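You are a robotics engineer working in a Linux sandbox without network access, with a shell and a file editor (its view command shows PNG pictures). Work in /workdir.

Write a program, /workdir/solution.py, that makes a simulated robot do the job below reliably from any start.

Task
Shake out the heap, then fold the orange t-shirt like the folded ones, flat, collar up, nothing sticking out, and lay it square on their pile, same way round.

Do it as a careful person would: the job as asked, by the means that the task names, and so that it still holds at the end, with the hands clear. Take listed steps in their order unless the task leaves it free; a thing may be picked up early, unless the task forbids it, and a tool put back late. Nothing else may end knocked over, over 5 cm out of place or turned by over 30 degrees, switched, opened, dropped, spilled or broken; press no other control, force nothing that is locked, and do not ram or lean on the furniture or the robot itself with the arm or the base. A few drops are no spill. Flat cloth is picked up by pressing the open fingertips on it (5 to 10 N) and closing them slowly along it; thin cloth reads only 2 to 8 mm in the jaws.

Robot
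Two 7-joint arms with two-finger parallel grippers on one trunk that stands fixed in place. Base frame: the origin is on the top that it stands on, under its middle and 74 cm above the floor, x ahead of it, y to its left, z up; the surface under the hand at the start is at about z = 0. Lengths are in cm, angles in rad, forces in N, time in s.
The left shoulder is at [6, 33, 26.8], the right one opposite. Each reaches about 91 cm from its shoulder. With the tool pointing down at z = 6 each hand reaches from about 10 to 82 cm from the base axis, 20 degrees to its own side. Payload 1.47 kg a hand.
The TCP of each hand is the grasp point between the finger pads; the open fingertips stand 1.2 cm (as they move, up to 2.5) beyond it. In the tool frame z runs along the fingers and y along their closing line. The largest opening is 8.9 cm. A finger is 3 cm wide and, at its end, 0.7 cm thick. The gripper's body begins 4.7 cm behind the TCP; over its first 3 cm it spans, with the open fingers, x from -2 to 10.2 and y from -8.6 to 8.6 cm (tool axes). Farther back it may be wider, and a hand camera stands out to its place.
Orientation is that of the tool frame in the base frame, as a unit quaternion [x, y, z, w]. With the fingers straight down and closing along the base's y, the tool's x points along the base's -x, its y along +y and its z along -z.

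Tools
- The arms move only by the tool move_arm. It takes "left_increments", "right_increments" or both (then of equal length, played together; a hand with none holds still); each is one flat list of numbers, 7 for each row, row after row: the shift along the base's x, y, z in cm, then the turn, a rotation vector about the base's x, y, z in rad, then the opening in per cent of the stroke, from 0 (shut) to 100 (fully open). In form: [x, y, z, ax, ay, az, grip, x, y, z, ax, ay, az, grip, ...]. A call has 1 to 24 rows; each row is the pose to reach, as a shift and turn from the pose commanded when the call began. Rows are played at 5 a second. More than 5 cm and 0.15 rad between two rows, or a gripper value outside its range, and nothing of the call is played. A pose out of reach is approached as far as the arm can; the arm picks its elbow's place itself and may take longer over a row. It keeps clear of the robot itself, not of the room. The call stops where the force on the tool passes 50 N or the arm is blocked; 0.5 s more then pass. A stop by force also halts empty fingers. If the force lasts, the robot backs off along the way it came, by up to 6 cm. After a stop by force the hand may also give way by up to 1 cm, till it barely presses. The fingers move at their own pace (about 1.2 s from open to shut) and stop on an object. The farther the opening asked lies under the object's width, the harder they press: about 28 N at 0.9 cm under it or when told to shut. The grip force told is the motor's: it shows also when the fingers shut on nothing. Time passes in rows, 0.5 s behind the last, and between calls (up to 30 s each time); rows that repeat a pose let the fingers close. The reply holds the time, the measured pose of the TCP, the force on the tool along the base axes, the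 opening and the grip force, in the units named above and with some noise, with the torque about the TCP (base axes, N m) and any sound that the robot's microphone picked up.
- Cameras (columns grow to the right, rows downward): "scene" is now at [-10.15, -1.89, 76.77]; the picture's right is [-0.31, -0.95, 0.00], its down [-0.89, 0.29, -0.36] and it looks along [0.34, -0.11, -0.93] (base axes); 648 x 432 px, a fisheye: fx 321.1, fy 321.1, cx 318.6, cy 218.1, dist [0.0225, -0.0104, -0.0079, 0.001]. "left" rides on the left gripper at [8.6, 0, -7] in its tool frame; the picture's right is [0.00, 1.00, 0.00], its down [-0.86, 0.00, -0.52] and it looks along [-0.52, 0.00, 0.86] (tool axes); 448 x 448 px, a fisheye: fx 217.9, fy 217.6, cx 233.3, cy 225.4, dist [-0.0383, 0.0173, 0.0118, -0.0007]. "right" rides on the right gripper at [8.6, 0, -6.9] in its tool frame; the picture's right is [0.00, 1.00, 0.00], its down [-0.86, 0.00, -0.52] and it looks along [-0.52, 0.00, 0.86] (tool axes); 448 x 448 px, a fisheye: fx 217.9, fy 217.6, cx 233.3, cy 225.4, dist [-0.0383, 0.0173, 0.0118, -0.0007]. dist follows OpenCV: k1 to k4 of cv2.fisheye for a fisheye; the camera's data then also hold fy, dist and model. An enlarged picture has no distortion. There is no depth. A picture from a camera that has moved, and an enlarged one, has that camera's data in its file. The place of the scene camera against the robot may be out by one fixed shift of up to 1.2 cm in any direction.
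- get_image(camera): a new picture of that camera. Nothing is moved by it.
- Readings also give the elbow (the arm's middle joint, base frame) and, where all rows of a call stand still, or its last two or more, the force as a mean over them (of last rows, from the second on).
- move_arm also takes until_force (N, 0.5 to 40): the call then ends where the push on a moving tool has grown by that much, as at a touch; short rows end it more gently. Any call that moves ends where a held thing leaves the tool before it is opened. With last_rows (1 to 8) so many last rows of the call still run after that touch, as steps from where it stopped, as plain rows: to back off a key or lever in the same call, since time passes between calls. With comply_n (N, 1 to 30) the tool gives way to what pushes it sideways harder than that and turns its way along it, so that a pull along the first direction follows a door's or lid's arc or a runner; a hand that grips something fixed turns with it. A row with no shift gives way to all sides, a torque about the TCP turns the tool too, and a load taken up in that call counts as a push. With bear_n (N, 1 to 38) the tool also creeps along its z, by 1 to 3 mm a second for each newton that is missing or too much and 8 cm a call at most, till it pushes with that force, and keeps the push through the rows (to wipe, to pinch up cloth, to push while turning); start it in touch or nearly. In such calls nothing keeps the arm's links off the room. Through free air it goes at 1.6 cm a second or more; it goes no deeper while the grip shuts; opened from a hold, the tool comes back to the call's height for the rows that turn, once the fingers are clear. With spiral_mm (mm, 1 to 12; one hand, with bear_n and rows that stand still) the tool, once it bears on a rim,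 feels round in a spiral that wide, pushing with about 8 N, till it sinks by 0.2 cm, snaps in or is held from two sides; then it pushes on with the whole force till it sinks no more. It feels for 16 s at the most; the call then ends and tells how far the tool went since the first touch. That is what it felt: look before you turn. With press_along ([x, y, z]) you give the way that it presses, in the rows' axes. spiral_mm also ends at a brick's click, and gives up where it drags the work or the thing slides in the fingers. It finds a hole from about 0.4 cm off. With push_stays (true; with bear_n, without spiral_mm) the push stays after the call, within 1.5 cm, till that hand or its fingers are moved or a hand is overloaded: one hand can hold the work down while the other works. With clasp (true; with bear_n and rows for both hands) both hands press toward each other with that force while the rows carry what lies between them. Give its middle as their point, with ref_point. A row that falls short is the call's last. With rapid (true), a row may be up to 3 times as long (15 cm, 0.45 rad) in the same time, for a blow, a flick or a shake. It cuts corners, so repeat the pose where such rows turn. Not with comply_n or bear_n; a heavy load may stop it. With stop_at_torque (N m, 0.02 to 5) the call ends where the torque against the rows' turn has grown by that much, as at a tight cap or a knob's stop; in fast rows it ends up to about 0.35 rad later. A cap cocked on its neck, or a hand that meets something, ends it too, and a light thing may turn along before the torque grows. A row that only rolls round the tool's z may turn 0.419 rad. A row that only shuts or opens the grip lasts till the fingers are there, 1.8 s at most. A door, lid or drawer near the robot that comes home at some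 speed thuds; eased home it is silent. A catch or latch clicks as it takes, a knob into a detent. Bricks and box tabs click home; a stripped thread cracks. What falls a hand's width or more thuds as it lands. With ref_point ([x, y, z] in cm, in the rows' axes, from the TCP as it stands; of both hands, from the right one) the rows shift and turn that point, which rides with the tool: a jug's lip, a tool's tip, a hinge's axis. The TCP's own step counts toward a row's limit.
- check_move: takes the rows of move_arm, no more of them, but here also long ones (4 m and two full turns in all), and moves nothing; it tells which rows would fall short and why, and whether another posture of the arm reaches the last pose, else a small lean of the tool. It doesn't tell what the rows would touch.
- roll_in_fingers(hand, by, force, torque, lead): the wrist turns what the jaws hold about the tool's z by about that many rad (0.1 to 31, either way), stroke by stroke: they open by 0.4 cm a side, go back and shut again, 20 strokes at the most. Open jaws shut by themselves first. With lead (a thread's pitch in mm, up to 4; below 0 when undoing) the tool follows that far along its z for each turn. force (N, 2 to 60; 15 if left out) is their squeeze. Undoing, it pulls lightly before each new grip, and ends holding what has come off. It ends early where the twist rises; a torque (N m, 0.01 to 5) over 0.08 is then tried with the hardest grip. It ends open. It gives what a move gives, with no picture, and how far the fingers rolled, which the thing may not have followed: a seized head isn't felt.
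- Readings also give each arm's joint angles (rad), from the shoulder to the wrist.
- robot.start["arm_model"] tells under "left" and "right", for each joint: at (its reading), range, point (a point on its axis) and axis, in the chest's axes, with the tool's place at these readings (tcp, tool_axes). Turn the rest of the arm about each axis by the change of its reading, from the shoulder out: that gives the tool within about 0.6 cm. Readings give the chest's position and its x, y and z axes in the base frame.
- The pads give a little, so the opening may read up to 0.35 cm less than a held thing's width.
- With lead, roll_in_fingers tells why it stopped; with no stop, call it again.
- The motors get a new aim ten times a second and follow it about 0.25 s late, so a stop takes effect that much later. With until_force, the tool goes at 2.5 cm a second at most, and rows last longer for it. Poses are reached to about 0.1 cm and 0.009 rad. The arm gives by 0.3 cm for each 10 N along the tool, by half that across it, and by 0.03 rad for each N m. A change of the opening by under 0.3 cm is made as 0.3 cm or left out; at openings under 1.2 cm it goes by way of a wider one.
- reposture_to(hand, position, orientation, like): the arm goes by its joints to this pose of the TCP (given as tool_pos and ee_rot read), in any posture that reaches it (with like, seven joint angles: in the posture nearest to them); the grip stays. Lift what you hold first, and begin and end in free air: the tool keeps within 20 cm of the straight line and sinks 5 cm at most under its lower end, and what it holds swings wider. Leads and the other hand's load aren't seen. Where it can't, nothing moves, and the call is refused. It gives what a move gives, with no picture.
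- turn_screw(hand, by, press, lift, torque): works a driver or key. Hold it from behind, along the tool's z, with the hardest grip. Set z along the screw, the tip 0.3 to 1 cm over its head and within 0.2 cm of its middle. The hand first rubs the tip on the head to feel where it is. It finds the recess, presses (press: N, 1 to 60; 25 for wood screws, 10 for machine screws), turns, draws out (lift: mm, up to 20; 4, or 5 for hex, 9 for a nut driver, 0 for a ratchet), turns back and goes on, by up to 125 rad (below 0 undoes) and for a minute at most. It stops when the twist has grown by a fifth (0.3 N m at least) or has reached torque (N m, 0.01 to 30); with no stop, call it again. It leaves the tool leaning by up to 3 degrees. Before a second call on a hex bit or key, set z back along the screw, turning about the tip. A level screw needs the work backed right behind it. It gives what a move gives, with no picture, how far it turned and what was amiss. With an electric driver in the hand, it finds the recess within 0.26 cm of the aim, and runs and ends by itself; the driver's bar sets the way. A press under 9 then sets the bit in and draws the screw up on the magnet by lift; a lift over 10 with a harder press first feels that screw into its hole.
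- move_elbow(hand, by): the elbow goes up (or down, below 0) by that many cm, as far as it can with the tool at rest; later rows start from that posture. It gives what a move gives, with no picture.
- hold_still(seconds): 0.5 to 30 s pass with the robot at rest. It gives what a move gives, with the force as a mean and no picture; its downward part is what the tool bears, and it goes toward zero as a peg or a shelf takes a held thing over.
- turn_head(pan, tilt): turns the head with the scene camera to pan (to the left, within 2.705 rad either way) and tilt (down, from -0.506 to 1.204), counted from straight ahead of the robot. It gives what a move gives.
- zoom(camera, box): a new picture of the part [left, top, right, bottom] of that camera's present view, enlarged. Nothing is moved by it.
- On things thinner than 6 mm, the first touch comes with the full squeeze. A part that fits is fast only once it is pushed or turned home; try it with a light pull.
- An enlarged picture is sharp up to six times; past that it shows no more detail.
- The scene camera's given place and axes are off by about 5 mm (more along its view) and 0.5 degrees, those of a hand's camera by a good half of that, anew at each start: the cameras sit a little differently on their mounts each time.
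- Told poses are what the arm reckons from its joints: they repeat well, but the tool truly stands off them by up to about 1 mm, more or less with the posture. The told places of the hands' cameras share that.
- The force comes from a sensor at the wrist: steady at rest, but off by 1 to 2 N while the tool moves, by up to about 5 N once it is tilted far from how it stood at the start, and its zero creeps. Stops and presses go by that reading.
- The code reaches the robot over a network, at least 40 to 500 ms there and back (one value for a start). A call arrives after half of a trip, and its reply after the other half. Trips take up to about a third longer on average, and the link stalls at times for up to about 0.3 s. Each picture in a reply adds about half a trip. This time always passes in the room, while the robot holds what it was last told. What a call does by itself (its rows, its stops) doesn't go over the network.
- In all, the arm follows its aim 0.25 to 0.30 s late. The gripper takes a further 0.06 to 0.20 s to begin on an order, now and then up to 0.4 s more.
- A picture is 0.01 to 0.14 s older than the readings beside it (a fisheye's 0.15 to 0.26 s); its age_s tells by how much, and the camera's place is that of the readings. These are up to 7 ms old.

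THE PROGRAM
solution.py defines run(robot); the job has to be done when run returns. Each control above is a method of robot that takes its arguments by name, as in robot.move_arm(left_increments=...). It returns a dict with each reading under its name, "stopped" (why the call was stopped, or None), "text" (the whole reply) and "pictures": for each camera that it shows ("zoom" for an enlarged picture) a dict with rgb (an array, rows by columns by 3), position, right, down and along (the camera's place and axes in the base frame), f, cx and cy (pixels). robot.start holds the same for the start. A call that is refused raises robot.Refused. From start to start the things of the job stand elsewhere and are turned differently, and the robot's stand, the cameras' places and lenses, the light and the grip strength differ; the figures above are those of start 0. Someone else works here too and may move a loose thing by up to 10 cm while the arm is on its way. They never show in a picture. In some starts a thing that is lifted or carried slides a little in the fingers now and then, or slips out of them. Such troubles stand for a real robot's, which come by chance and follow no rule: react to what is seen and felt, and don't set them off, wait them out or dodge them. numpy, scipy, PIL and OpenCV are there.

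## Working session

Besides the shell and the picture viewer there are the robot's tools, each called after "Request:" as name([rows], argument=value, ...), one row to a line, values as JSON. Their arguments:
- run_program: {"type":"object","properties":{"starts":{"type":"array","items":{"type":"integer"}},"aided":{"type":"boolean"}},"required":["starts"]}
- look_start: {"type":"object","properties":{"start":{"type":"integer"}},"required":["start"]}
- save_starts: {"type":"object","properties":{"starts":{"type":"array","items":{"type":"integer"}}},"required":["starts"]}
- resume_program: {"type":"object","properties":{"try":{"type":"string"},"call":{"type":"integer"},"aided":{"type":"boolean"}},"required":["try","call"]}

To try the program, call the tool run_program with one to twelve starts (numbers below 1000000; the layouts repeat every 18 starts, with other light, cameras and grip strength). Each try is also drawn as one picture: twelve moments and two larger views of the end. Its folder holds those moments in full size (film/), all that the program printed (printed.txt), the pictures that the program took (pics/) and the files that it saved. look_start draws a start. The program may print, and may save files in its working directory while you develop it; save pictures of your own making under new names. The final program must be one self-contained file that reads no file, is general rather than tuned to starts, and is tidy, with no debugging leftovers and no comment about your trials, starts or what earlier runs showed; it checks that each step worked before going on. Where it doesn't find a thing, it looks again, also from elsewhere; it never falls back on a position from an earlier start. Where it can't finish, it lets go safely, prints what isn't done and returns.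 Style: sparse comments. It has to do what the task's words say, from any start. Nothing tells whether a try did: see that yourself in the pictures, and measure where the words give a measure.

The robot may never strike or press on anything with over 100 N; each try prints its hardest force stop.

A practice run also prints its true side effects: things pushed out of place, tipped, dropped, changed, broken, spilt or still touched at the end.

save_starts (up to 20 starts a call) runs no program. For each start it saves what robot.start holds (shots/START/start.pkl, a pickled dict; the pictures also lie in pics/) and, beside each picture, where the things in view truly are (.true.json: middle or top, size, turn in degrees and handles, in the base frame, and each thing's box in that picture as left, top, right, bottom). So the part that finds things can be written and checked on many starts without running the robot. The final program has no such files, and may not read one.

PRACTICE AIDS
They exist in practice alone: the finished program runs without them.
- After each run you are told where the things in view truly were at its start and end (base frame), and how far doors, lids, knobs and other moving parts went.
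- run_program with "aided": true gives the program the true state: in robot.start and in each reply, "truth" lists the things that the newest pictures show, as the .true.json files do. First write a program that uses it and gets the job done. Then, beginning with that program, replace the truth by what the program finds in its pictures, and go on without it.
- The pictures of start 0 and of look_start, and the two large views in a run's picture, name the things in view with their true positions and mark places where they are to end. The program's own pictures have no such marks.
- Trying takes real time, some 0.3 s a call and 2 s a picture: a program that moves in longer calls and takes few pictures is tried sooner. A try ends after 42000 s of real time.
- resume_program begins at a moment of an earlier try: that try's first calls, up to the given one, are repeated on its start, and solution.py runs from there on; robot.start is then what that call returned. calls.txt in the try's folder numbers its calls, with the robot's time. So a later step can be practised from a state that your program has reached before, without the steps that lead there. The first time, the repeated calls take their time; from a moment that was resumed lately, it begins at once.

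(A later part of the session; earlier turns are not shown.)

View /workdir/pics/m.png

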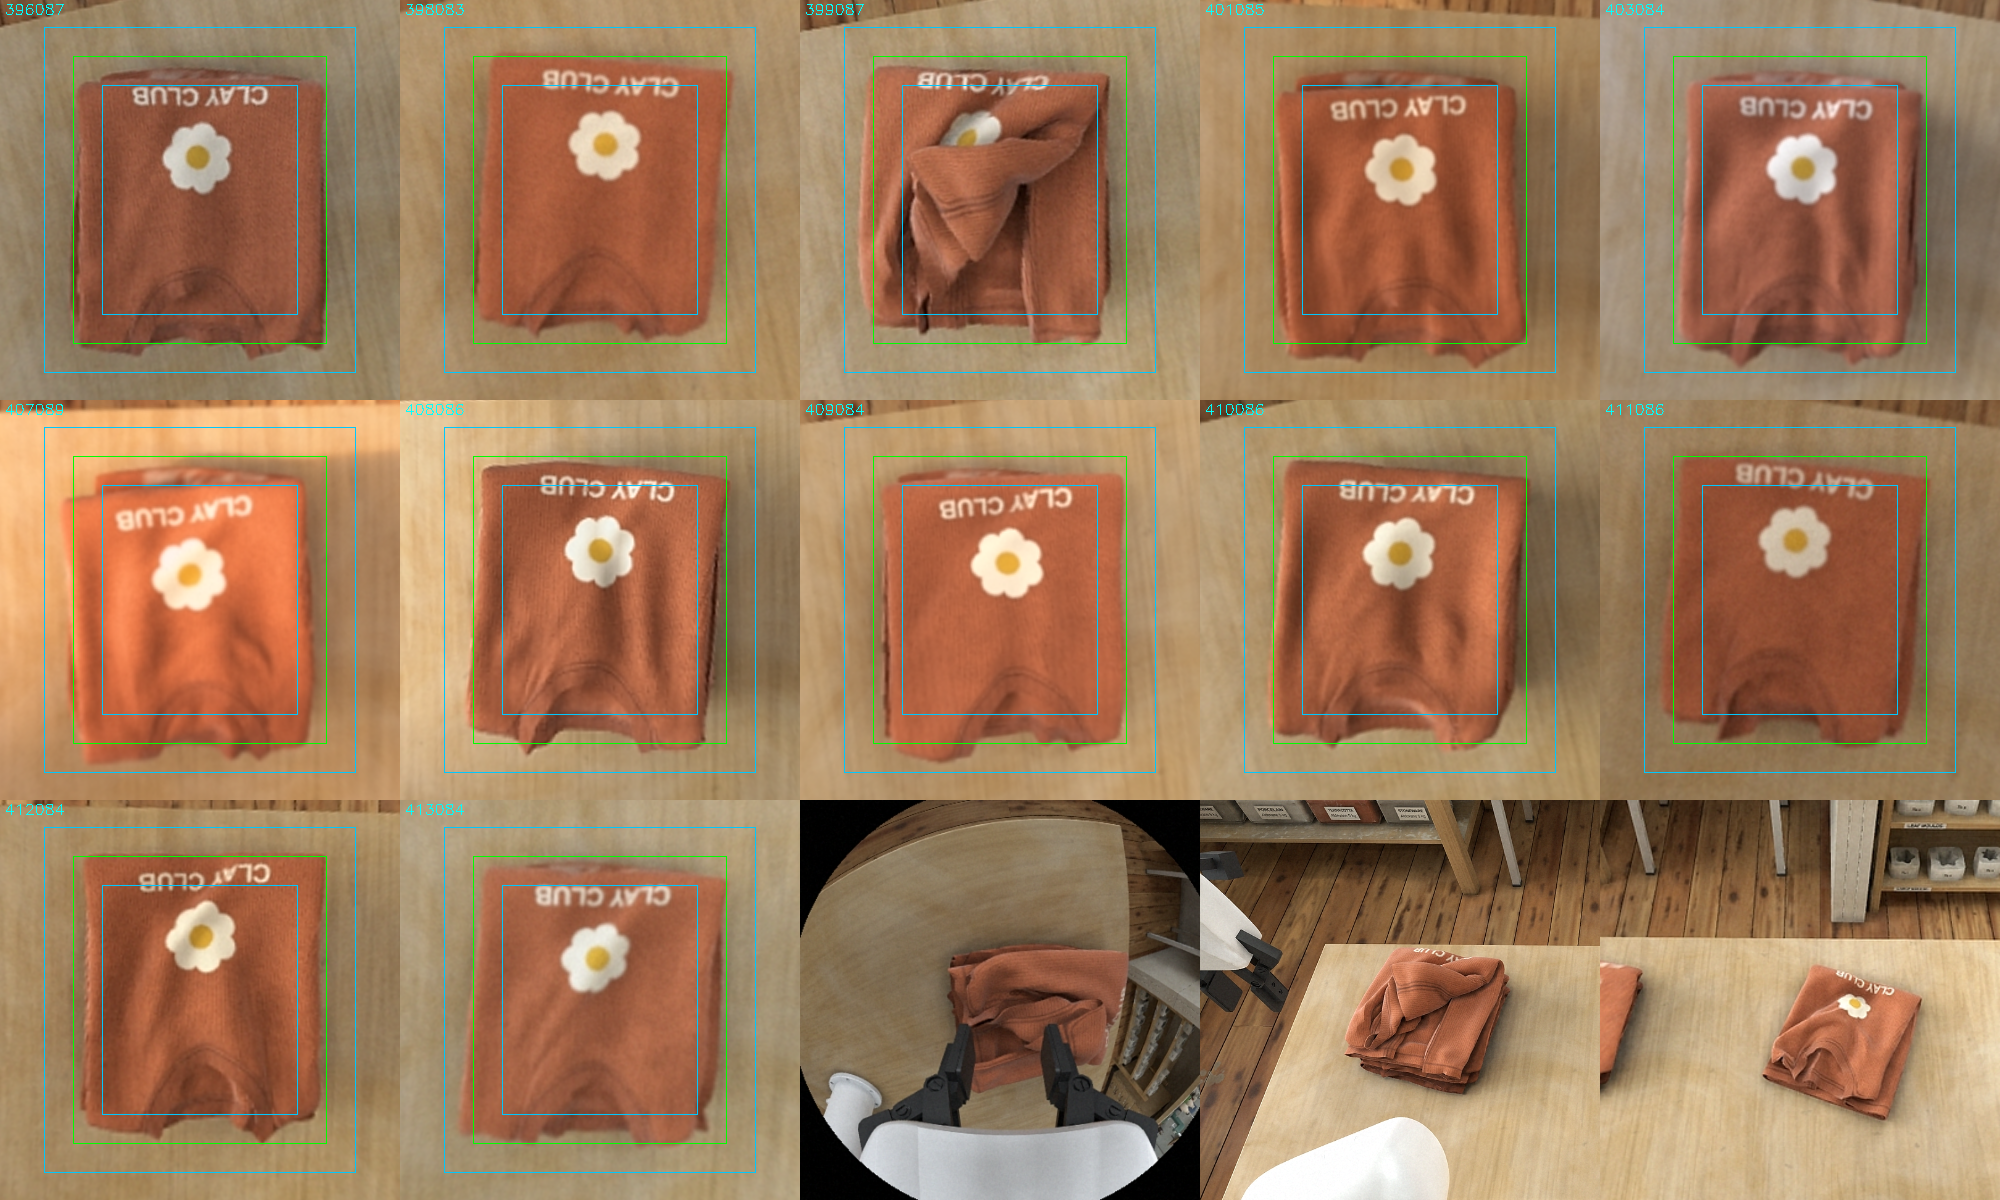

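```bash
cd /workdir; ls dev; cat dev/work.py
```

```text
base.py
base_old.py
base_r11.py
base_r12.py
base_r13.py
build.sh
carry.py
devbuild.py
dry.py
exp1.py
exp2.py
exp3.py
exp4.py
exp5.py
exp6.py
fake.py
fake2.py
fake3.py
fake4.py
fake5.py
fin.py
fin2.py
fin3.py
final.py
final_r21.py
last.py
lays.py
log.py
log.txt
main.py
pack.py
pin2.py
pin3.py
pin4.py
pinches.py
probe.py
replay.py
retry.sh
shape.py
shape_r11.py
shape_r12.py
shape_r13.py
shape_r15.py
shape_r18.py
shape_r20.py
sheet.py
show.sh
solution_prev.py
solution_r11.py
solution_r12.py
solution_r13.py
story.py
t1.py
t10.py
t11.py
t12.py
t13.py
t14.py
t15.py
t16.py
t17.py
t18.py
t2.py
t3.py
t4.py
t5.py
t6.py
t7.py
t8.py
t9.py
v.sh
work.py
work_old.py
work_r11.py
work_r12.py
work_r13.py
work_r14.py
work_r15.py
work_r18.py
work_r19.py
work_r20.py
z.py


class Retry(Exception):
    """A step went wrong: let go, look again and carry on from what is seen."""


class Lost(Exception):
    """Something does not show from any view."""


class Job:
    def __init__(self, robot):
        self.robot, self.arms = robot, Arms(robot)
        self.shift, self.pile, self.pans = np.zeros(2), None, [0, 0.25, -0.25, 0.5, 0]
        self.frame, self.folded, self.laid = None, (), False
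        self.held, self.hold, self.trust = [], None, False
        self.shaken, self.opened, self.tangled, self.swaps = False, 0, 0, 0
        self.rest = dict.fromkeys(HANDS, np.zeros(7))

    # Seeing

    def zoom(self, points):
        uv = project(self.scene, np.c_[points - self.shift, np.zeros(len(points))])
        box = [*np.maximum(uv.min(0), 0), *np.minimum(uv.max(0), self.scene["rgb"].shape[1::-1])]
        pic = self.robot.zoom(camera="scene", box=[int(v) for v in box])["pictures"]["zoom"]
        return {**pic, "position": pic["position"] + vec(self.shift, 0)}

    def overview(self):
        return self.zoom(np.array([(5, 35), (5, -45), (self.far + 2, self.left - 8), (self.far + 2, self.right), (30, self.right), (25, self.left - 8)]))

    def hand_picture(self, h):
        """A hand camera's picture with the fingers blacked out."""
        pic = self.robot.get_image(camera=h)["pictures"][h]
        v, u = np.mgrid[:pic["rgb"].shape[0], :pic["rgb"].shape[1]]
        du, dv = (u - pic["cx"]) / pic["f"], (v - pic["cy"]) / pic["f"]
        clear = (dv < 0.05 + np.clip(np.abs(du) - 0.45, 0, 0.25)) & (np.hypot(du, dv) < 0.98)
        return {**pic, "rgb": pic["rgb"] * clear[..., None]}

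    def from_above(self, points):
        pics = []
        for p in points:
            self.arms.fast({"left": [(vec(p - [5, 0], 29), PI, None, PLUMB)]}, hold=2)
            pics.append(self.hand_picture("left"))
        self.park(["left"], 0)
        return pics

    def set_table(self):
        self.inset, self.far, self.left, self.right = find_table(top_view({**self.scene, "position": self.scene["position"] + vec(self.shift, 0)}, 0))

    def survey(self, sought):
        """Turns the head to a view not tried yet and finds the table and the pile in it."""
        while self.pans:
            self.robot.turn_head(pan=self.pans.pop(0), tilt=1.1)
            self.scene = self.robot.get_image(camera="scene")["pictures"]["scene"]
            self.set_table()
            if self.find_pile():
                return
        raise Lost(f"the {sought} is nowhere to be seen")

    def find_pile(self):
        """Measures the pile with the left hand's camera and sets the scene camera right by its print."""
        scene = self.overview()
        view = View(scene, 3, self.inset)
        boxy = lambda m: area(m) / np.prod(cv2.minAreaRect(outline(m).astype(np.float32))[1])
        fits = boxy if self.pile is None else lambda m: -np.linalg.norm(centre(m) - self.pile.o)
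        found = [m for m in blobs(view.cloth, 300) if area(m) < 750 and boxy(m) > 0.8 and view.daisy(m) is not None]
        if not found:
            return False
        p = centre(max(found, key=fits))
        pics = self.from_above([p - [0, 6], p + [0, 6]])
        piece = lambda pic, z: View(pic, z, self.inset).piece(p)
        spots = [piece(pic, z)[1] for z in (2, 6) for pic in pics]
        if any(spot is None for spot in spots):
            return False
        low, high = (spots[0] - spots[1])[1], (spots[2] - spots[3])[1]
        share = low / (low - high)
        height, spot = 2 + 4 * share, spots[0] + (spots[2] - spots[0]) * share
        pile = Packet(np.logical_and(*(piece(pic, height - 1)[0] for pic in pics)), spot)
        if self.pile and np.abs(np.r_[pile.size - self.pile.size, height - self.height]).max() > 1.5:
            return False
        error = spot - piece(scene, height)[1]
        self.pile, self.height, self.half = pile, height, pile.size[0] / 2 + P.get("wider", 0.2)
        self.shift = self.shift + error
        self.set_table()
        self.pile_mask = piece({**scene, "position": scene["position"] + vec(error, 0)}, 0.4)[0]
        log("pile", self.pile.o, np.degrees(self.pile.turn) + 90, self.pile.size, self.height, "shift", self.shift, "table", self.far, self.left, self.right)  #dev
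        return True

    def look(self):
        """Finds the shirt on the table; measures the pile anew if that has been moved."""
        self.view = view = View(pic := self.overview(), 0.4, self.inset)
        bare = self.pile_mask & view.seen & ~view.cloth & ~morph(view.robot, cv2.MORPH_DILATE, 2)
        if area(morph(bare, cv2.MORPH_OPEN, 0.4)) > 10 and self.find_pile():
            self.view = view = View(pic := self.overview(), 0.4, self.inset)
        pile, self.by_pile = (morph(self.pile_mask, cv2.MORPH_DILATE, cm) for cm in (1.5, 3.2))
        self.blind = morph(~view.seen | pile, cv2.MORPH_DILATE, 0.8) | view.robot
        found = blobs(morph(view.cloth & ~pile, cv2.MORPH_OPEN, 0.6), 130)
        self.mask = found[0] if found else None
        dev_look(self, pic)  #dev

    def register(self, points):
        """Where the hands' cameras see the cloth round their points, against the last look."""
        n, m, cloth = 14 * PPC, 4 * PPC, self.view.cloth
        edge = cv2.GaussianBlur(morph(cloth, cv2.MORPH_GRADIENT, 1).astype(np.float32), (0, 0), PPC) + 0.1
        shifts = (m - np.stack(np.mgrid[:2 * m + 1, :2 * m + 1], -1)) / PPC
        scores = {}
        for h, p in points.items():
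            near = View(self.hand_picture(h), 0.4, self.inset, 1.0)
            w = np.exp(-((GRID - p) ** 2).sum(-1) / 72) * edge * ~self.blind
            c, r = np.round(to_px(p)).astype(int) + n + m
            cut = lambda a, k: np.pad(a.astype(np.float32), n + m)[r - k:r + k + 1, c - k:c + k + 1]
            agree = cv2.matchTemplate(cut((2.0 * near.cloth - 1) * near.seen, n + m), cut((2.0 * cloth - 1) * w, n), cv2.TM_CCORR)
            scores[h] = agree / (cv2.matchTemplate(cut(near.seen, n + m), cut(w, n), cv2.TM_CCORR) + 1e-3)
        best = lambda score, about, pull: shifts.reshape(-1, 2)[np.argmax(score - pull * ((shifts - about) ** 2).sum(-1))]
        both = np.mean(list(scores.values()), 0)
        common = best(both, 0, 0.012)
        log("register", common, round(float(both.max()), 2), {h: (best(s, common, 0.04), round(float(s.max()), 2)) for h, s in scores.items()})  #dev
        self.trust = not self.trust and (np.mean([score.max() for score in scores.values()]) < 0.55 or np.linalg.norm(common) > 3.2)
        if self.trust:
            raise Retry("the shirt is not where it was seen")
        return {h: best(score, common, 0.04) for h, score in scores.items()}

    # Hands

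    def park_pose(self, h):
        return np.array([29, 46 * SIDE[h], 28.0]), PI * SIDE[h]

    def gate(self, points):
        """Way points that keep the hands off their arms' bases without bringing them together."""
        out = 21 - min(p[0] for p in points.values())
        return {h: [np.array([p[0] + out * (p[0] < 45), p[1], max(p[2], 14)])] * int(out > 3) for h, p in points.items()}

    def park(self, hands=HANDS, lift=10):
        A = self.arms
        up = {h: np.minimum(A.pos(h) - A.rot(h).apply(UP * lift * (A.pos(h)[2] < 25)), (57, 99, 99)) for h in hands}
        home = lambda h: [(*self.park_pose(h), 50, PLUMB)]
        if not A.fast({h: [(p,) for p in [up[h]] * 2 * (lift > 0) + via] + home(h) for h, via in self.gate(up).items()}):
            A.go({h: [(np.minimum(A.pos(h) + (4, 12 * SIDE[h], 4), (57, 99, 99)),)] for h in hands})
            A.fast({h: home(h) for h in hands})
        for h in hands:
            if np.abs(self.rest[h] - A.r[h + "_joint angles"]).max() > 0.6 or np.linalg.norm(A.pos(h) - self.park_pose(h)[0]) > 2:
                self.reset_arm(h)

    def reset_arm(self, h):
        self.arms.reposture(h, *self.park_pose(h))
        self.rest[h] = np.array(self.arms.r[h + "_joint angles"])

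    def move(self, ways, **kw):
        """A move with cloth in the hands. A way point out of reach is left out."""
        A = self.arms
        while not A.go(ways, **kw) and "until_force" not in kw:
            k = np.argmin(sum(np.linalg.norm([point[0] - A.pos(h) for point in way], axis=1) for h, way in ways.items()))
            ways = {h: way[k + 1:] for h, way in ways.items()}
            if A.r["stopped"] or not all(ways.values()):
                raise Retry("a move was cut short")
        if not all(A.holds(h) for h in ways):
            raise Retry("the cloth slipped out")

    def pinch(self, grasps, grip, z=0.0):
        """grasps: hand -> (point, yaw, lean). Takes the cloth there and gives the fingertips' places."""
        A = self.arms
        above = {h: vec(p, z + 12) for h, (p, _, _) in grasps.items()}
        via = self.gate(above)
        if not A.fast({h: [(q, yaw, grip, lean) for q in via[h] + [above[h]]] for h, (_, yaw, lean) in grasps.items()}, hold=1):
            raise Retry("a hand did not get there")
        d = dict.fromkeys(grasps, 0) if z else self.register({h: g[0] for h, g in grasps.items()})
        if not A.go({h: [(vec(p + d[h], z + touch_height(grip, lean) + 0.4),)] for h, (p, _, lean) in grasps.items()}, step=3):
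            raise Retry("a hand did not get down")
        A.go({h: [(None,)] * (3 + int(2 * z)) + [(None, None, 0)] for h in grasps}, bear_n=7)
        if not all(A.holds(h) for h in grasps):
            raise Retry("the fingers missed the cloth")
        if any(A.r[h + "_opening"] > 2.2 for h in grasps):
            A.go({h: [(None, None, grip)] for h in grasps})
            raise Retry("the fingers caught more than the shirt")
        return {h: A.pos(h) for h in grasps}

    def grasp(self, h, p, closing, like=PI, also=(), twist=0.0):
        """Point, yaw and lean of a pinch. The jaws twist off the closing direction where that spares lean."""
        A, points, tries = self.arms, [vec(q, z) for q in (p, *also) for z in (0, 12)], []
        for t in twist * np.linspace(-1, 1, 5):
            line = heading(angle(closing) + t)
            lean = A.lean_for(h, points, line)
            cost = np.linalg.norm(lean) + 0.35 * abs(t) - 0.2 * min(0, *(A.slack(h, q, lean) for q in points))
            tries.append((cost, (p, A.yaw_for(h, p, line, like), lean)))
        return min(tries, key=lambda option: option[0])[1]

    def spread(self, ways, steps):
        """Opens the hands along their ways, so that each held edge falls flat. steps: (along, up, grip)."""
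        A = self.arms
        return A.go({h: [(A.pos(h) + vec(way * d, z), None, grip) for d, z, grip in steps] for h, way in ways.items()}, step=2.1)

    def let_go(self, ways, steps):
        self.spread(ways, steps)
        self.park(list(ways))

    def share(self, p, q):
        """Which hand takes which point, so that the arms keep apart, and how well."""
        def room(points):
            l, r = (np.linspace(self.arms.chain[h].point[0, :2], points[h], 12) for h in HANDS)
            stretch = max(np.linalg.norm(line[-1] - line[0]) for line in (l, r))
            return np.linalg.norm(l[:, None] - r, axis=-1).min() - 3 * max(stretch - 74, 0)
        points = max(({"left": p, "right": q}, {"left": q, "right": p}), key=room)
        return points, room(points)

    def off_arms(self, p):
        return np.min([np.linalg.norm(p - chain.point[0, :2], axis=-1) for chain in self.arms.chain.values()], 0)

    def on_table(self, p, way, margin=1.2):
        """The first point from p along a way that lies this far inside the table's edge."""
        return next((q for q in p + np.outer(np.arange(0, 12, 0.25), way) if sample(self.inset, q) > margin), p)

    # Folding

    def turn_over(self, at, arcs, way, release, pull=0.0):
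        """Carries a held edge over a fold line. arcs: hand -> (distance to that line, rise, final height)."""
        A, ways = self.arms, {h: [] for h in at}
        if pull > 0:
            at = {h: p - vec(way * pull, 0) for h, p in at.items()}
            ways = {h: [(p + UP,)] for h, p in at.items()}
        for t in np.linspace(0, 1, 7)[1:]:
            s = 0.3 * (1 - np.cos(PI * t)) + 0.4 * t
            for h, (reach, rise, z) in arcs.items():
                ways[h].append((at[h] + vec(way * 2 * reach * s, z * t + rise * np.sin(PI * t)),))
        try:
            self.move(ways, step=3 + max(arcs.values())[0] / 20, hold=1)
        except Retry:
            over = all((A.pos(h) - at[h])[:2] @ way > arcs[h][0] for h in at)
            A.go({h: [ways[h][-1] if over else (at[h] + UP,)] for h in at})
            self.let_go(dict.fromkeys(at, way if over else -way), release)
            raise
        self.let_go(dict.fromkeys(at, way), release)

    def extent(self, f, s, b, most):
        """How far out to one side the cloth reaches at b."""
        a = np.arange(14, most + 0.1, 0.1)
        return a[sample((self.mask | self.blind) & ~self.by_pile, f.at(s * a, b))].max(initial=14)

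    def fold_side(self, f, s):
        grip, depth, way = 55, 3.0, -s * f.u
        gap = grip * STROKE
        free = lambda p: sample(self.inset, p) > 2.2 and p[0] > P.get("near_x", 15.5) and self.off_arms(p) > 19.5
        low = next((b for b in np.arange(4 + f.hem, 14, 0.25) if free(f.at(s * SIDE_SEAM, b))), 14)
        sleeve = self.extent(f, s, 35, CUFF[0])
        high = np.interp(sleeve, (22, 25), (P.get("high", 38.5), CUFF[1]))  # a tucked sleeve is held near the shoulder
        edges = (high, CUFF[0]), (low, SIDE_SEAM + 1)
        at_cuff, at_hem = (f.at(s * (self.extent(f, s, b, most) - depth + gap / 2), b) for b, most in edges)
        own = "left" if way[1] < 0 else "right"
        points = {own: at_cuff, OTHER[own]: at_hem}
        pull = 0 if self.folded or f.v[0] > 0 else np.clip(f.at(0, 42)[1] * np.sign(way[1]) - 1, 0, 6)
        reach = {h: s * f.of(p)[0] - gap / 2 - self.half for h, p in points.items()}
        reach[own] += min(pull, 1.5) * np.interp(sleeve, (23.5, 25.5), (1, 0))  # the pull draws a tucked sleeve out
        arcs = {h: (reach[h], max(0.7 * reach[h], 4.2), P.get("side_z", 1.3) + 0.7 * (p is at_cuff) * len(self.folded)) for h, p in points.items()}
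        at = self.pinch({h: self.grasp(h, p, way, also=[p - way * pull, p + way * 2 * reach[h]], twist=0.6) for h, p in points.items()}, grip)
< truncated lines 337-431 >
...z)[h]
        x, y, top = min(38, self.far - 20), min(self.pile.o[1] - 26, 10), 62
        az = A.azimuth(h, (x, y))
        lean = vec(-perp(heading(az)) * 0.9, 0)
        self.move({h: [(at + UP * (14 + 3 * z),), ((x, y, top), az + SIDE[h] * PI, None, lean)]}, step=9, turn=0.3, rapid=True)
        self.move({h: [((x, y, top + dz),) for dz in SHAKE]}, step=13, rapid=True, hold=1)
        drop, _ = self.hanging(x, top)
        run = min(drop + 8, 52 if h == "right" else y + 20)
        steps = [(0, drop + 2, 0.7), (8, drop - 3, 0.6), (run, 2, 0)]
        self.move({h: [((x, y - s, z), None, None, lean * k) for s, z, k in steps]}, step=7, turn=0.3, rapid=True)
        self.held = [A.pos(h)[:2]]
        self.let_go({h: np.array([0, -1])}, wipe(3))

    def landing(self, collar_far, hem_least, room):
        """The frame in which the shirt is to lie, on the table and clear of the pile."""
        edge = self.pile.at(-self.pile.size[0] / 2 * np.sign(self.pile.u[1]), np.array([-0.5, 0.5]) * self.pile.size[1])
        if collar_far:
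            frames = [Frame((np.clip(self.far - LENGTH - 1, 9, 16), 0.5 + 12 * t), -t) for t in np.arange(0, 0.41, 0.02)]
            return next((f for f in frames if f.at(-CUFF[0] - 1.5, 40)[1] < edge[:, 1].max() - 2), frames[-1])
        room = max(room, 24 if edge[:, 0].min() > 34 else 30)
        return Frame((np.clip(self.far - 1, hem_least, 62), min(-3, edge[:, 1].min() - room)), PI)

    def shake_two(self, ends, hold):
        """Stretches the shirt between two points, shakes it and lays it out; by the hem or the shoulders, face down."""
        A, x, top = self.arms, 34, 55
        points, _ = self.share(*(p for p, _ in ends))
        out = {h: next(o for q, o in ends if q is p) for h, p in points.items()}
        turn = wrap(PI / 2 - angle(points["left"] - points["right"]))
        grasps = {h: self.grasp(h, p, out[h], PI - (0.9 + SIDE[h] * (A.azimuth(h, p) + turn)) / 2, twist=0.4) for h, p in points.items()}
        at = self.pinch(grasps, 55)
        span = np.linalg.norm(at["left"] - at["right"]) / 2 - 1
        f = Frame((x, self.landing(False, 0, 0).o[1]), PI)

        def pose(h, f, b, z, tilt):
            away = 1 if f.v[0] < 0 else -1
            p = vec(f.at(away * SIDE[h] * span, b), z)
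            lean = A.lean_for(h, [p, p + vec(-3 * f.v, 2)], f.u if z > 10 else f.v, vec(f.u * tilt, 0))
            return p, grasps[h][1] + turn + angle(-away * f.v), None, lean

        self.move({h: [(at[h] + UP * 10,), pose(h, f, 0, top, -0.4)] for h in HANDS}, step=9, turn=0.3, rapid=True)
        self.move({h: [(A.pos(h) + [0, SIDE[h] * (31 - span), 0],)] for h in HANDS}, step=1.3, until_force=2.5)
        span = (A.pos("left") - A.pos("right"))[1] / 2 - 0.3
        self.move({h: [(pose(h, f, 0, top, -0.4)[0] + UP * dz,) for dz in SHAKE] for h in HANDS}, step=13, turn=0.3, rapid=True, hold=2)
        by_hem = hold == "hem"
        line, length = (4, 47.8) if by_hem else (43, 45)
        drop, toward = self.hanging(x, top, 29.6 if by_hem else 12.9)
        log("span", round(2 * span, 1), hold)  #dev
        toward = P.pop("toward", toward)  #dev
        if hold and drop > 30 and span < SIDE_SEAM + 0.5:
            goal, self.hold = self.landing(toward == by_hem, 59.3 if by_hem else 56, span + 9), hold
            f = Frame(goal.at(0, line), goal.turn + PI * (not by_hem))
            start, drop, clear, tilt = length + 1 if toward else min(length + 1, f.o[0] - 8), length, length + 4, 0.2 * (not toward)
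        else:
            near = 11 if span < 19.5 else np.clip(56 - drop, 11, 20)
            f = Frame((min(self.far - 5, near + 11 + drop, 57), self.landing(False, 0, span + 9).o[1]), PI)
            start, clear, tilt = f.o[0] - near, min(drop + 8, top), 0.2
        steps = [(start, clear, 0.4), (start - 5, drop - 2.5, 0.4), (4, 4.5, tilt), (0, P.get("lay_z", 0.7), tilt)]
        self.move({h: [pose(h, f, *step) for step in steps] for h in HANDS}, step=5.5, turn=0.3, rapid=True, hold=1)
        self.held = [A.pos(h)[:2] for h in HANDS]
        jaws = {h: heading(A.yaw[h] + PI / 2) for h in HANDS}
        self.let_go({h: d * np.sign(d @ ((0, 0.7 * SIDE[h]) - f.v)) for h, d in jaws.items()}, wipe(4.5))

    def inside(self, p, out, depth):
        """A grasp at an edge that faces `out`."""
        return self.on_table(p - unit(out) * depth, -unit(out)), unit(out)

    def other_end(self, f, edge):
        """The hold by the shoulders after one at the hem's end, else by the hem."""
        at_hem = len(self.held) == 2 and f.of(np.array(self.held))[:, 1].max() < LENGTH / 2
        hold, (a, b), (out_a, out_b) = ("shoulders", P.get("shoulder", (14.5, 47)), (0.45, 0.89)) if at_hem else ("hem", (SIDE_SEAM, f.hem - 1), (0, -1))
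        ab, ends = f.of(edge), []
        for s in (-1, 1):
            i = (np.linalg.norm(ab - (s * a, b), axis=1) + 5 * np.maximum((15 if hold == "hem" else 13.3) - s * ab[:, 0], 0)).argmin()
            ends.append(self.inside(edge[i] - f.u * s * 2 * (hold == "hem"), f.u * s * out_a + f.v * out_b, 0.5))
        return [(300, hold, ends)] * int(np.linalg.norm(ends[0][0] - ends[1][0]) > 25)

    def sleeve_on_top(self, rim):
        """Where a sleeve is likeliest to lie on a twisted shirt: the most creased spot away from the hem."""
        spots = GRID[self.mask][::7]
        free = (self.off_arms(spots) > 20) & (spots[:, 0] > 15) & ~sample(self.by_pile, spots) & (sample(self.inset, spots) > 3.5)
        return spots[np.argmax(sample(self.view.creases(self.mask), spots) * free * np.clip(rim.off_hem(spots), 5, 25))]

    def shake_out(self, f=None):
        """Takes the shirt by its hem if that shows, by its shoulders next, else by the corners that promise to open it most."""
        edge = outline(self.mask)
        rim = Rim(self.mask, self.zoom(np.array([edge.min(0) - 2, edge.max(0) + 2, edge[edge[:, 0].argmin()]])))
        at, mid = rim.edge, centre(self.mask)
        free = (self.off_arms(at) > 16) & ~sample(self.by_pile, at) & (at[:, 0] + 1.3 * np.maximum(np.abs(at[:, 1]) - 3, 0) > 10) & (at[:, 0] > 5)
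        corners = [i for i in rim.corners if free[i]] or list(rim.corners)
        fresh = lambda i: all(np.linalg.norm(at[i] - q) > 12 for q in self.held)
        open_ = f is not None and area(self.mask) > 1400 and f.off < 0.22 and f.over < 15 and abs(f.warp[1]) < 0.2
        pairs = self.other_end(f, at[free]) if open_ and self.swaps < 4 else []
        self.swaps = (self.swaps + 1) * len(pairs)
        self.opened, self.tangled = self.opened + open_, (self.tangled + 1) * (not open_)
        twisted = self.tangled > 6 or self.hold == "hem" and not open_ and area(self.mask) < 1420
        for i, j in combinations(corners, 2):
            d, along = np.linalg.norm(at[i] - at[j]), unit(at[j] - at[i])
            hem = rim.hem(i, j) * (fresh(i) or fresh(j))
            if d < (26 if hem else 28) or self.share(at[i], at[j])[1] < 15:
                continue
            score = min(d, 45) + sum(24 * fresh(c) + 10 * rim.sharp[c] + 12 * rim.on_hem(c) for c in (i, j)) + 150 * hem
            side = perp(along) * np.sign(perp(along) @ (at[i] - mid))
            ends = [self.inside(at[c] + along * s * min(d / 2 - 13, 2), side, 0.4) if hem else self.inside(at[c], rim.out[c], 1.2) for c, s in ((i, 1), (j, -1))]
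            pairs.append((min(score, 299), "hem" if hem else None, ends))
        dev_pairs(self, rim, corners, pairs)  #dev
        self.frame, self.folded, self.hold = None, (), None
        if twisted:
            self.tangled = 0
            self.shake_one(self.sleeve_on_top(rim), heading(0))
        elif pairs and area(self.mask) > (450 if self.held else 700):
            _, hold, ends = max(pairs, key=lambda pair: pair[0])
            self.held = [p for p, _ in ends]
            self.shake_two(ends, hold)
        else:
            i = max(corners, key=lambda c: np.linalg.norm(at[c] - mid) + 3 * rim.sharp[c] + 10 * fresh(c) + 0.3 * max(rim.run(c, 60), rim.run(c, -60)) - 0.3 * at[c, 0])
            self.held = [at[i]]
            self.shake_one(*self.inside(at[i], rim.out[i], 1.6))
        self.shaken = True

    # What to do next

    def fit(self, folded):
        """The likeliest pose of the shirt with these sides folded in."""
        edge, fits = outline(self.mask), []
        guess = self.frame.hem if folded else 2 * self.shaken
        for hem in range(5):  # a laid hem may be rolled in
            model = np.c_[np.clip(SHIRT[:, 0], -self.half if -1 in folded else -99, self.half if 1 in folded else 99), np.maximum(SHIRT[:, 1], hem)]
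            mid = Frame((10, 0), 0).of(centre(paint(Frame((10, 0), 0).at(*model.T))))
            turns = [self.frame.turn] if folded else (-0.4, 0, 0.4, PI - 0.4, PI, PI + 0.4)
            for start in [Frame(centre(self.mask) - Frame((0, 0), t).at(*mid), t) for t in turns] + [self.frame] * bool(folded):
                f = Pose(start, model, edge, self.blind)
                f.over = area(self.mask & ~morph(paint(f.points), cv2.MORPH_DILATE, 1.5))
                fits.append(f)
        return min(fits, key=lambda f: f.miss + 0.05 * abs(f.hem - guess) + f.over / 100)

    def flat(self, f, folded):
        """Whether the shirt lies smooth and face down in this pose, where it can be folded."""
        sleeve = min([self.extent(f, s, 35, CUFF[0]) for s in (-1, 1) if s not in folded], default=CUFF[0]) - SIDE_SEAM * f.warp[0]
        torso = paint(f.points) & (np.abs(f.of(GRID)[..., 0]) < SIDE_SEAM - 1) & ~self.blind
        bare = 1 - self.mask[torso].mean()
        ease = 1 if folded or not self.shaken else np.clip((self.opened - 2) / 4, 0, 1)
        log("match", folded, f.o.round(1), round(f.turn, 2), "hem", f.hem, "off", round(f.off, 2), "over", f.over, "sleeve", round(sleeve, 1), "bare", round(bare, 3), "ease", ease, "warp", f.warp.round(2))  #dev
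        placed = abs(f.v[1]) < 0.55 and sample(self.inset, f.at(0, np.array([6.5, LENGTH - 6]))).min() > 0
        whole = f.off < 0.06 + 0.12 * ease and f.over < 40
        spread = sleeve > 2.7 - 0.7 * ease and bare < 0.025 + 0.02 * ease and f.warp[0] > 0.935 - 0.025 * ease and abs(f.warp[1]) < 0.06 + 0.03 * ease
        return placed and whole and (folded or spread) and self.view.daisy(self.mask) is None

    def handy(self, k):
        """Whether both hands can take the folded shirt to the pile from where it lies."""
        near = k.at(0, -k.size[1] / 2)
        return abs(wrap(self.pile.turn - k.turn)) < 0.45 and 22 < near[0] < 46 and -16 < near[1] < 8

    def neat(self, k):
        log("packet", k.o.round(1), round(k.turn, 2), k.size.round(1), "bulge", round(k.bulge, 1), "dent", round(k.dent, 1), "spot", k.spot.round(1), "D", round(k.spot[1] + k.size[1] / 2, 1))  #dev
        overhang = 5 * (sample(self.inset, k.at(0, -k.size[1] / 2)) < 1.5)
        width, length = k.size - (2 * self.half, LENGTH / 2 - 0.7)
        square = abs(width) < 2.1 and -3 - overhang < length < 2.8 and k.dent < 2.3 and k.bulge < (2.3 if self.handy(k) else 3.5)
        return square and abs(k.spot[0]) < 1.9 and k.size[1] / 2 + k.spot[1] < COLLAR_TO_DAISY + 2.4

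    def check_pile(self):
        """Whether the shirt lies square on the pile, with nothing sticking out."""
        mask, spot = View(self.from_above([self.pile.o])[0], self.height + 2, self.inset).piece(self.pile.o)
        if spot is None:
            return False
        top = Packet(mask, spot)
        offset, turn = self.pile.of(top.o), wrap(top.turn - self.pile.turn)
        beyond = np.abs(offset) + np.abs(top.size - self.pile.size) / 2
        log("on pile", offset.round(1), round(turn, 2), "beyond", beyond.round(1))  #dev
        self.neat(top)  #dev
        return beyond.max() < 2.3 and abs(turn) < 0.14 and top.bulge < 1.7 and abs(top.spot[0]) < 1.8 and 1.5 < top.spot[1] < 6.5

    def step(self, afresh=False):
        """Does the next step for the shirt as it lies now. Tells whether the job is done."""
        if self.pile is None:
            for h in HANDS:
                self.reset_arm(h)
            self.survey("pile")
        laid, self.laid = self.laid, False
        if laid and self.check_pile():
            return True
        self.look()
        if self.mask is None or laid and area(self.mask) < 300:
            return self.search(laid)
        if afresh:
            return self.shake_out()
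        spot = self.view.daisy(self.mask)
        if len(self.folded) == 2 and spot is not None and self.neat(k := Packet(self.mask, spot)):
            return self.carry(k) if self.handy(k) else self.tow(k)
        for folded in dict.fromkeys((self.folded, self.folded[:-1])):
            if self.flat(f := self.fit(folded), folded):
                if not folded and P.get("force") and P["force"].pop(0):  #dev
                    break  #dev
                self.frame, self.folded, self.held, self.hold, self.opened, self.tangled = f, folded, [], None, 0, 0
                if len(folded) == 2:
                    return self.fold_half(f)
                return self.fold_side(f, -folded[0] if folded else 1 if f.u[1] * (f.at(0, 42)[1] - 0.5) < 0 else -1)
        self.shake_out(None if folded else f)

    def search(self, laid):
        """No shirt shows on the table: lifts it off the pile if it lies there, else looks from elsewhere."""
        mask, spot = View(self.from_above([self.pile.o])[0], self.height, self.inset).piece(self.pile.o)
        if mask is not None and (laid or spot is None or area(mask) > 1.15 * self.pile.size.prod() or np.linalg.norm(self.pile.of(spot) - self.pile.spot) > 1.5):
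            self.frame, self.folded, self.hold = None, (), None
            return self.shake_one(centre(mask) if spot is None else spot, self.pile.v, self.height + 1.5)
        self.survey("shirt")

    def withdraw(self, hands):
        """Opens the hands, moves them up and away from each other and parks them."""
        A = self.arms
        apart = A.pos("left") - A.pos("right")
        away = unit(vec(apart, 0)) * np.clip(30 - np.linalg.norm(apart), 0, 16) / len(hands)
        up = {h: A.pos(h) + UP * 10 * (A.pos(h)[2] < 25) for h in hands}
        A.go({h: [(None, None, 50), (up[h] + SIDE[h] * away / 3,), (up[h] + SIDE[h] * away,)] for h in hands})
        self.park(hands, 0)

    def recover(self):
        """Lays down on the table whatever the hands still hold, and clears the view."""
        A = self.arms
        high = [h for h in HANDS if A.holds(h) and A.pos(h)[2] > 4.5]
        if len(high) < 2:
            self.withdraw([h for h in HANDS if h not in high])
        if high:
            mid = np.mean([A.pos(h) for h in high], 0)
            over = np.array([np.clip(mid[0], 30, self.far - 18), np.clip(mid[1], -25, self.pile.o[1] - 38), max(mid[2], 28)]) - mid
            A.go({h: [(A.pos(h) + over * UP,), (A.pos(h) + over,)] for h in high})
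            A.go({h: [(vec(A.pos(h) + [8, 0, 0], 4), None, None, PLUMB)] for h in high})
            self.withdraw(high)
```

```bash
cd /workdir; cat dev/shape.py
```

```text
# Half the outline of the flat shirt: across from its middle, up from its hem.
HALF = np.array([(0, 0), (18.25, 0), (18.25, 29.7), (22.1, 28.1), (28.1, 38.1), (15.5, 46.0), (6.3, 50.3), (3.5, 49.1), (0, 48.8)])
SIDE_SEAM, LENGTH, CUFF = HALF[1, 0], HALF[:, 1].max(), HALF[3:5].mean(0)
COLLAR_TO_DAISY = 18.2

# Heights of a shake; steps (along, up, grip) that let go of an edge.
SHAKE = (6, -5, -5, 6) * 2 + (0,)
SPREAD = (0, 0, 18), (0.8, 0.2, 36), (1.6, 0.4, 55), (2.6, 0.6, 75), (3.8, 0.8, 98), (3.8, 3.5, 98)
SLIP_OUT = (0, 0, 18), (0.3, 0.9, 30), (0.5, 2.4, 38), (0.5, 4.4, 44), (0, 7.5, 50)


def wipe(length):
    return (0, 0, 50), (length, 0, 50), (length, 3, 50)


def trace(poly, step=1.0):
    """Evenly spaced points round a closed polygon."""
    poly = np.vstack([poly, poly[:1]])
    s = np.r_[0, np.cumsum(np.linalg.norm(np.diff(poly, axis=0), axis=1))]
    return np.stack([np.interp(np.arange(0, s[-1], step), s, c) for c in poly.T], -1)


SHIRT = trace(np.vstack([HALF, HALF[-2:0:-1] * [-1, 1]]))


def sample(image, p):
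    c, r = np.moveaxis(np.round(to_px(p)).astype(int), -1, 0)
    return image[np.clip(r, 0, ROWS - 1), np.clip(c, 0, COLS - 1)]


def paint(poly):
    return cv2.fillPoly(np.zeros((ROWS, COLS), np.uint8), [np.round(to_px(poly)).astype(np.int32)], 1) > 0


def centre(mask):
    return GRID[mask].mean(0)


class Frame:
    """Axes on the table: b along the direction `turn`, a across it."""

    def __init__(self, origin, turn):
        self.lay(origin, turn)

    def lay(self, origin, turn):
        self.o, self.turn = np.asarray(origin, float), turn
        self.v = heading(turn)
        self.u = -perp(self.v)

    def at(self, a, b):
        return self.o + np.multiply.outer(a, self.u) + np.multiply.outer(b, self.v)

    def of(self, p):
        return np.stack([(p - self.o) @ self.u, (p - self.o) @ self.v], -1)


class Pose(Frame):
    """A model outline laid on a seen one, free to narrow and to shear a little."""

    def __init__(self, start, model, edge, blind):
        self.lay(start.o, start.turn)
        tree, self.warp, (a, b) = cKDTree(edge), np.array([1.0, 0.0]), model.T
        weight = np.where(b > 46, 3, np.where(np.abs(a) > SIDE_SEAM + 0.5, 0.3, 1))
        for soft, stiff in np.repeat([(4, 1e6), (2, 1e6), (2, 300), (1, 300), (0.7, 300)], 7, axis=0):
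            self.points = p = self.at(a * self.warp[0], b + a * self.warp[1])
            d, i = tree.query(p)
            seen = weight * ~sample(blind, p) + 1e-9
            w = seen / (1 + (d / soft) ** 2) ** 2
            cp, cq = np.average(p, 0, w), np.average(edge[i], 0, w)
            m, n = p - cp, edge[i] - cq
            t = np.arctan2(w @ (m[:, 0] * n[:, 1] - m[:, 1] * n[:, 0]), w @ (m * n).sum(1))
            self.lay(cq + (self.o - cp) * np.cos(t) + perp(self.o - cp) * np.sin(t), self.turn + t)
            self.warp = (w * a @ (self.of(edge[i]) - model * [0, 1]) + [stiff, 0]) / (w @ a**2 + stiff)
        self.hem, self.miss = b.min(), np.average(np.minimum(d, 3), weights=seen)
        self.off = ((d > 1.5) & (seen > 0.5))[(np.abs(a) < SIDE_SEAM - 3) | (b < 25)].mean()


class View:
    """A picture laid out on the plane at height z, and what in it is cloth or robot."""

    def __init__(self, pic, z, inset, margin=0.5):
        rgb, eye = top_view(pic, z), np.asarray(pic["position"])
        ground = eye[:2] + (GRID - eye[:2]) * eye[2] / (eye[2] - z)
        self.seen = morph(rgb.max(2) > 8, cv2.MORPH_ERODE, 0.4) & (sample(inset, ground) > margin)
        r0, y0 = wood_level(rgb, self.seen)
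        self.shade = np.log(rgb[..., 0].astype(np.float32) + 5)
        self.red, yellow = chroma(rgb)
        orange = morph(self.seen & (rgb[..., 0] > 14) & (self.red > r0 + 0.21), cv2.MORPH_OPEN, 0.3)
        bright = self.seen & (rgb[..., 1] > 0.7 * np.median(rgb[self.seen & ~orange, 1]))
        white = self.seen & (rgb[..., 1] > 70) & (self.red + yellow < r0 + y0 - 0.2)
        self.robot = morph(morph(white & ~ndimage.binary_fill_holes(orange), cv2.MORPH_OPEN, 2), cv2.MORPH_DILATE, 1)
        ink = bright & (white | (self.red - yellow > r0 - y0 + 0.15)) & morph(orange, cv2.MORPH_DILATE, 2.5) & ~self.robot
        self.cloth = ndimage.binary_fill_holes(orange | morph(orange | ink, cv2.MORPH_OPEN, 0.6))

    def daisy(self, mask):
        """Middle of the print on a piece of cloth, if it shows."""
        within = morph(ndimage.binary_fill_holes(morph(mask, cv2.MORPH_CLOSE, 1)), cv2.MORPH_ERODE, 0.6)
        pale = (self.red < np.median(self.red[mask]) - 0.27) & within
        found = blobs(morph(ndimage.binary_fill_holes(pale), cv2.MORPH_OPEN, 1), 6)
        return centre(found[0]) if found else None

    def creases(self, mask):
        """How creased the cloth is round each point."""
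        plain = morph(mask & (self.red > np.median(self.red[mask]) - 0.15), cv2.MORPH_ERODE, 0.8)
        detail = np.abs(cv2.GaussianBlur(self.shade, (0, 0), 1) - cv2.GaussianBlur(self.shade, (0, 0), 3))
        return cv2.GaussianBlur(detail * plain, (0, 0), 2.5 * PPC) * plain

    def piece(self, p):
        """The piece of cloth nearest to a point, and its print."""
        found = blobs(self.cloth, 100)
        if not found:
            return None, None
        mask = min(found, key=lambda m: np.linalg.norm(centre(m) - p))
        return mask, self.daisy(mask)


class Packet(Frame):
    """A folded shirt: the origin is its middle and b runs from the collar to the fold."""

    def __init__(self, mask, spot):
        hull = paint(cv2.convexHull(outline(mask).astype(np.float32))[:, 0])
        mask = mask | hull & (np.linalg.norm(GRID - spot, axis=-1) < 10)  # the lettering can pass for table
        edge = trace(outline(mask), 0.3)
        turn = -np.radians(cv2.minAreaRect(to_px(edge).astype(np.float32))[2])
        o = centre(mask)
        turn += np.round(wrap(angle(spot - o) - turn) / (PI / 2)) * PI / 2
        for _ in range(3):
            self.lay(o, turn)
            ab, at, slope = self.of(edge), np.zeros((2, 2)), []
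            for axis in (0, 1):
                for k, sign in enumerate((-1, 1)):
                    t, d = ab[(sign * ab[:, axis] > 0) & (np.abs(ab[:, 1 - axis]) < 0.75 * np.abs(ab[:, 1 - axis]).max())].T[[1 - axis, axis]]
                    at[axis, k] = np.median(d)
                    slope.append(np.polyfit(t, d, 1)[0] * (2 * axis - 1))
            o, turn = self.at(*at.mean(1)), turn + np.median(slope)
        self.lay(o, turn)
        self.size = at[:, 1] - at[:, 0]
        beyond = (np.abs(self.of(edge)) - self.size / 2).max(1)
        self.bulge, self.dent, self.spot = beyond.max(), -np.percentile(beyond, 8), self.of(spot)


class Rim:
    """The outline of a crumpled shirt: its convex corners, and where a stitched hem runs along it."""
    STEP = 0.25

    def __init__(self, mask, pic):
        self.edge = edge = ndimage.gaussian_filter1d(trace(outline(mask), self.STEP), 1.5, axis=0, mode="wrap")
        chord = lambda n: (edge - np.roll(edge, n, 0)) / (np.linalg.norm(edge - np.roll(edge, n, 0), axis=1, keepdims=True) + 1e-6)
        inward = (chord(4) - chord(-4))[:, ::-1] * [-0.5, 0.5]
        inward *= 1 if sample(mask, edge + inward).mean() > 0.5 else -1
        across = edge[:, None] + inward[:, None] * np.arange(0.6, 2.35, 0.1)[:, None]
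        uv = project(pic, np.dstack([across, np.full(across.shape[:2], 0.4)])).astype(np.float32)
        shade = cv2.remap(np.log(pic["rgb"][..., 0].astype(np.float32) + 5), uv[..., 0], uv[..., 1], cv2.INTER_LINEAR)
        shade = ndimage.gaussian_filter1d(shade, 2, axis=0, mode="wrap")
        line = (np.minimum(shade[:, :-8], shade[:, 8:]) - shade[:, 4:-4]).max(1)
        self.stitched = ndimage.median_filter(line, 15, mode="wrap") > 0.04
        self.out = chord(16) + chord(-16)
        self.sharp = sharp = np.linalg.norm(self.out, axis=1) * ((self.out * inward).sum(1) < 0)
        self.corners = np.flatnonzero((sharp == ndimage.maximum_filter1d(sharp, 33, mode="wrap")) & (sharp >= min(0.65, 0.8 * sharp.max())))

    def run(self, i, n):
        """The longest stitched stretch within n steps from point i."""
        labels, _ = ndimage.label(self.stitched[(i + np.sign(n) * np.arange(abs(n))) % len(self.edge)])
        return np.bincount(labels)[1:].max(initial=0) * self.STEP

    def on_hem(self, i):
        """Whether a stitched edge longer than a cuff ends at this corner."""
        return max(self.run(i, 70), self.run(i, -70)) > 14

    def hem(self, i, j):
        """How much of the straight edge between two corners is bottom hem."""
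        half = len(self.edge) // 2
        n, d = (j - i + half) % len(self.edge) - half, np.linalg.norm(self.edge[i] - self.edge[j])
        run = self.run(i, n)
        return run / d if 24 < d < 39.5 and abs(n) * self.STEP < 1.25 * d and run > 14 else 0

    def off_hem(self, points):
        """Distances from the stitched edges that are longer than a cuff."""
        hems = self.edge[ndimage.grey_opening(self.stitched, int(14 / self.STEP), mode="wrap")]
        return np.linalg.norm(points[:, None] - hems, axis=-1).min(1, initial=99)
```

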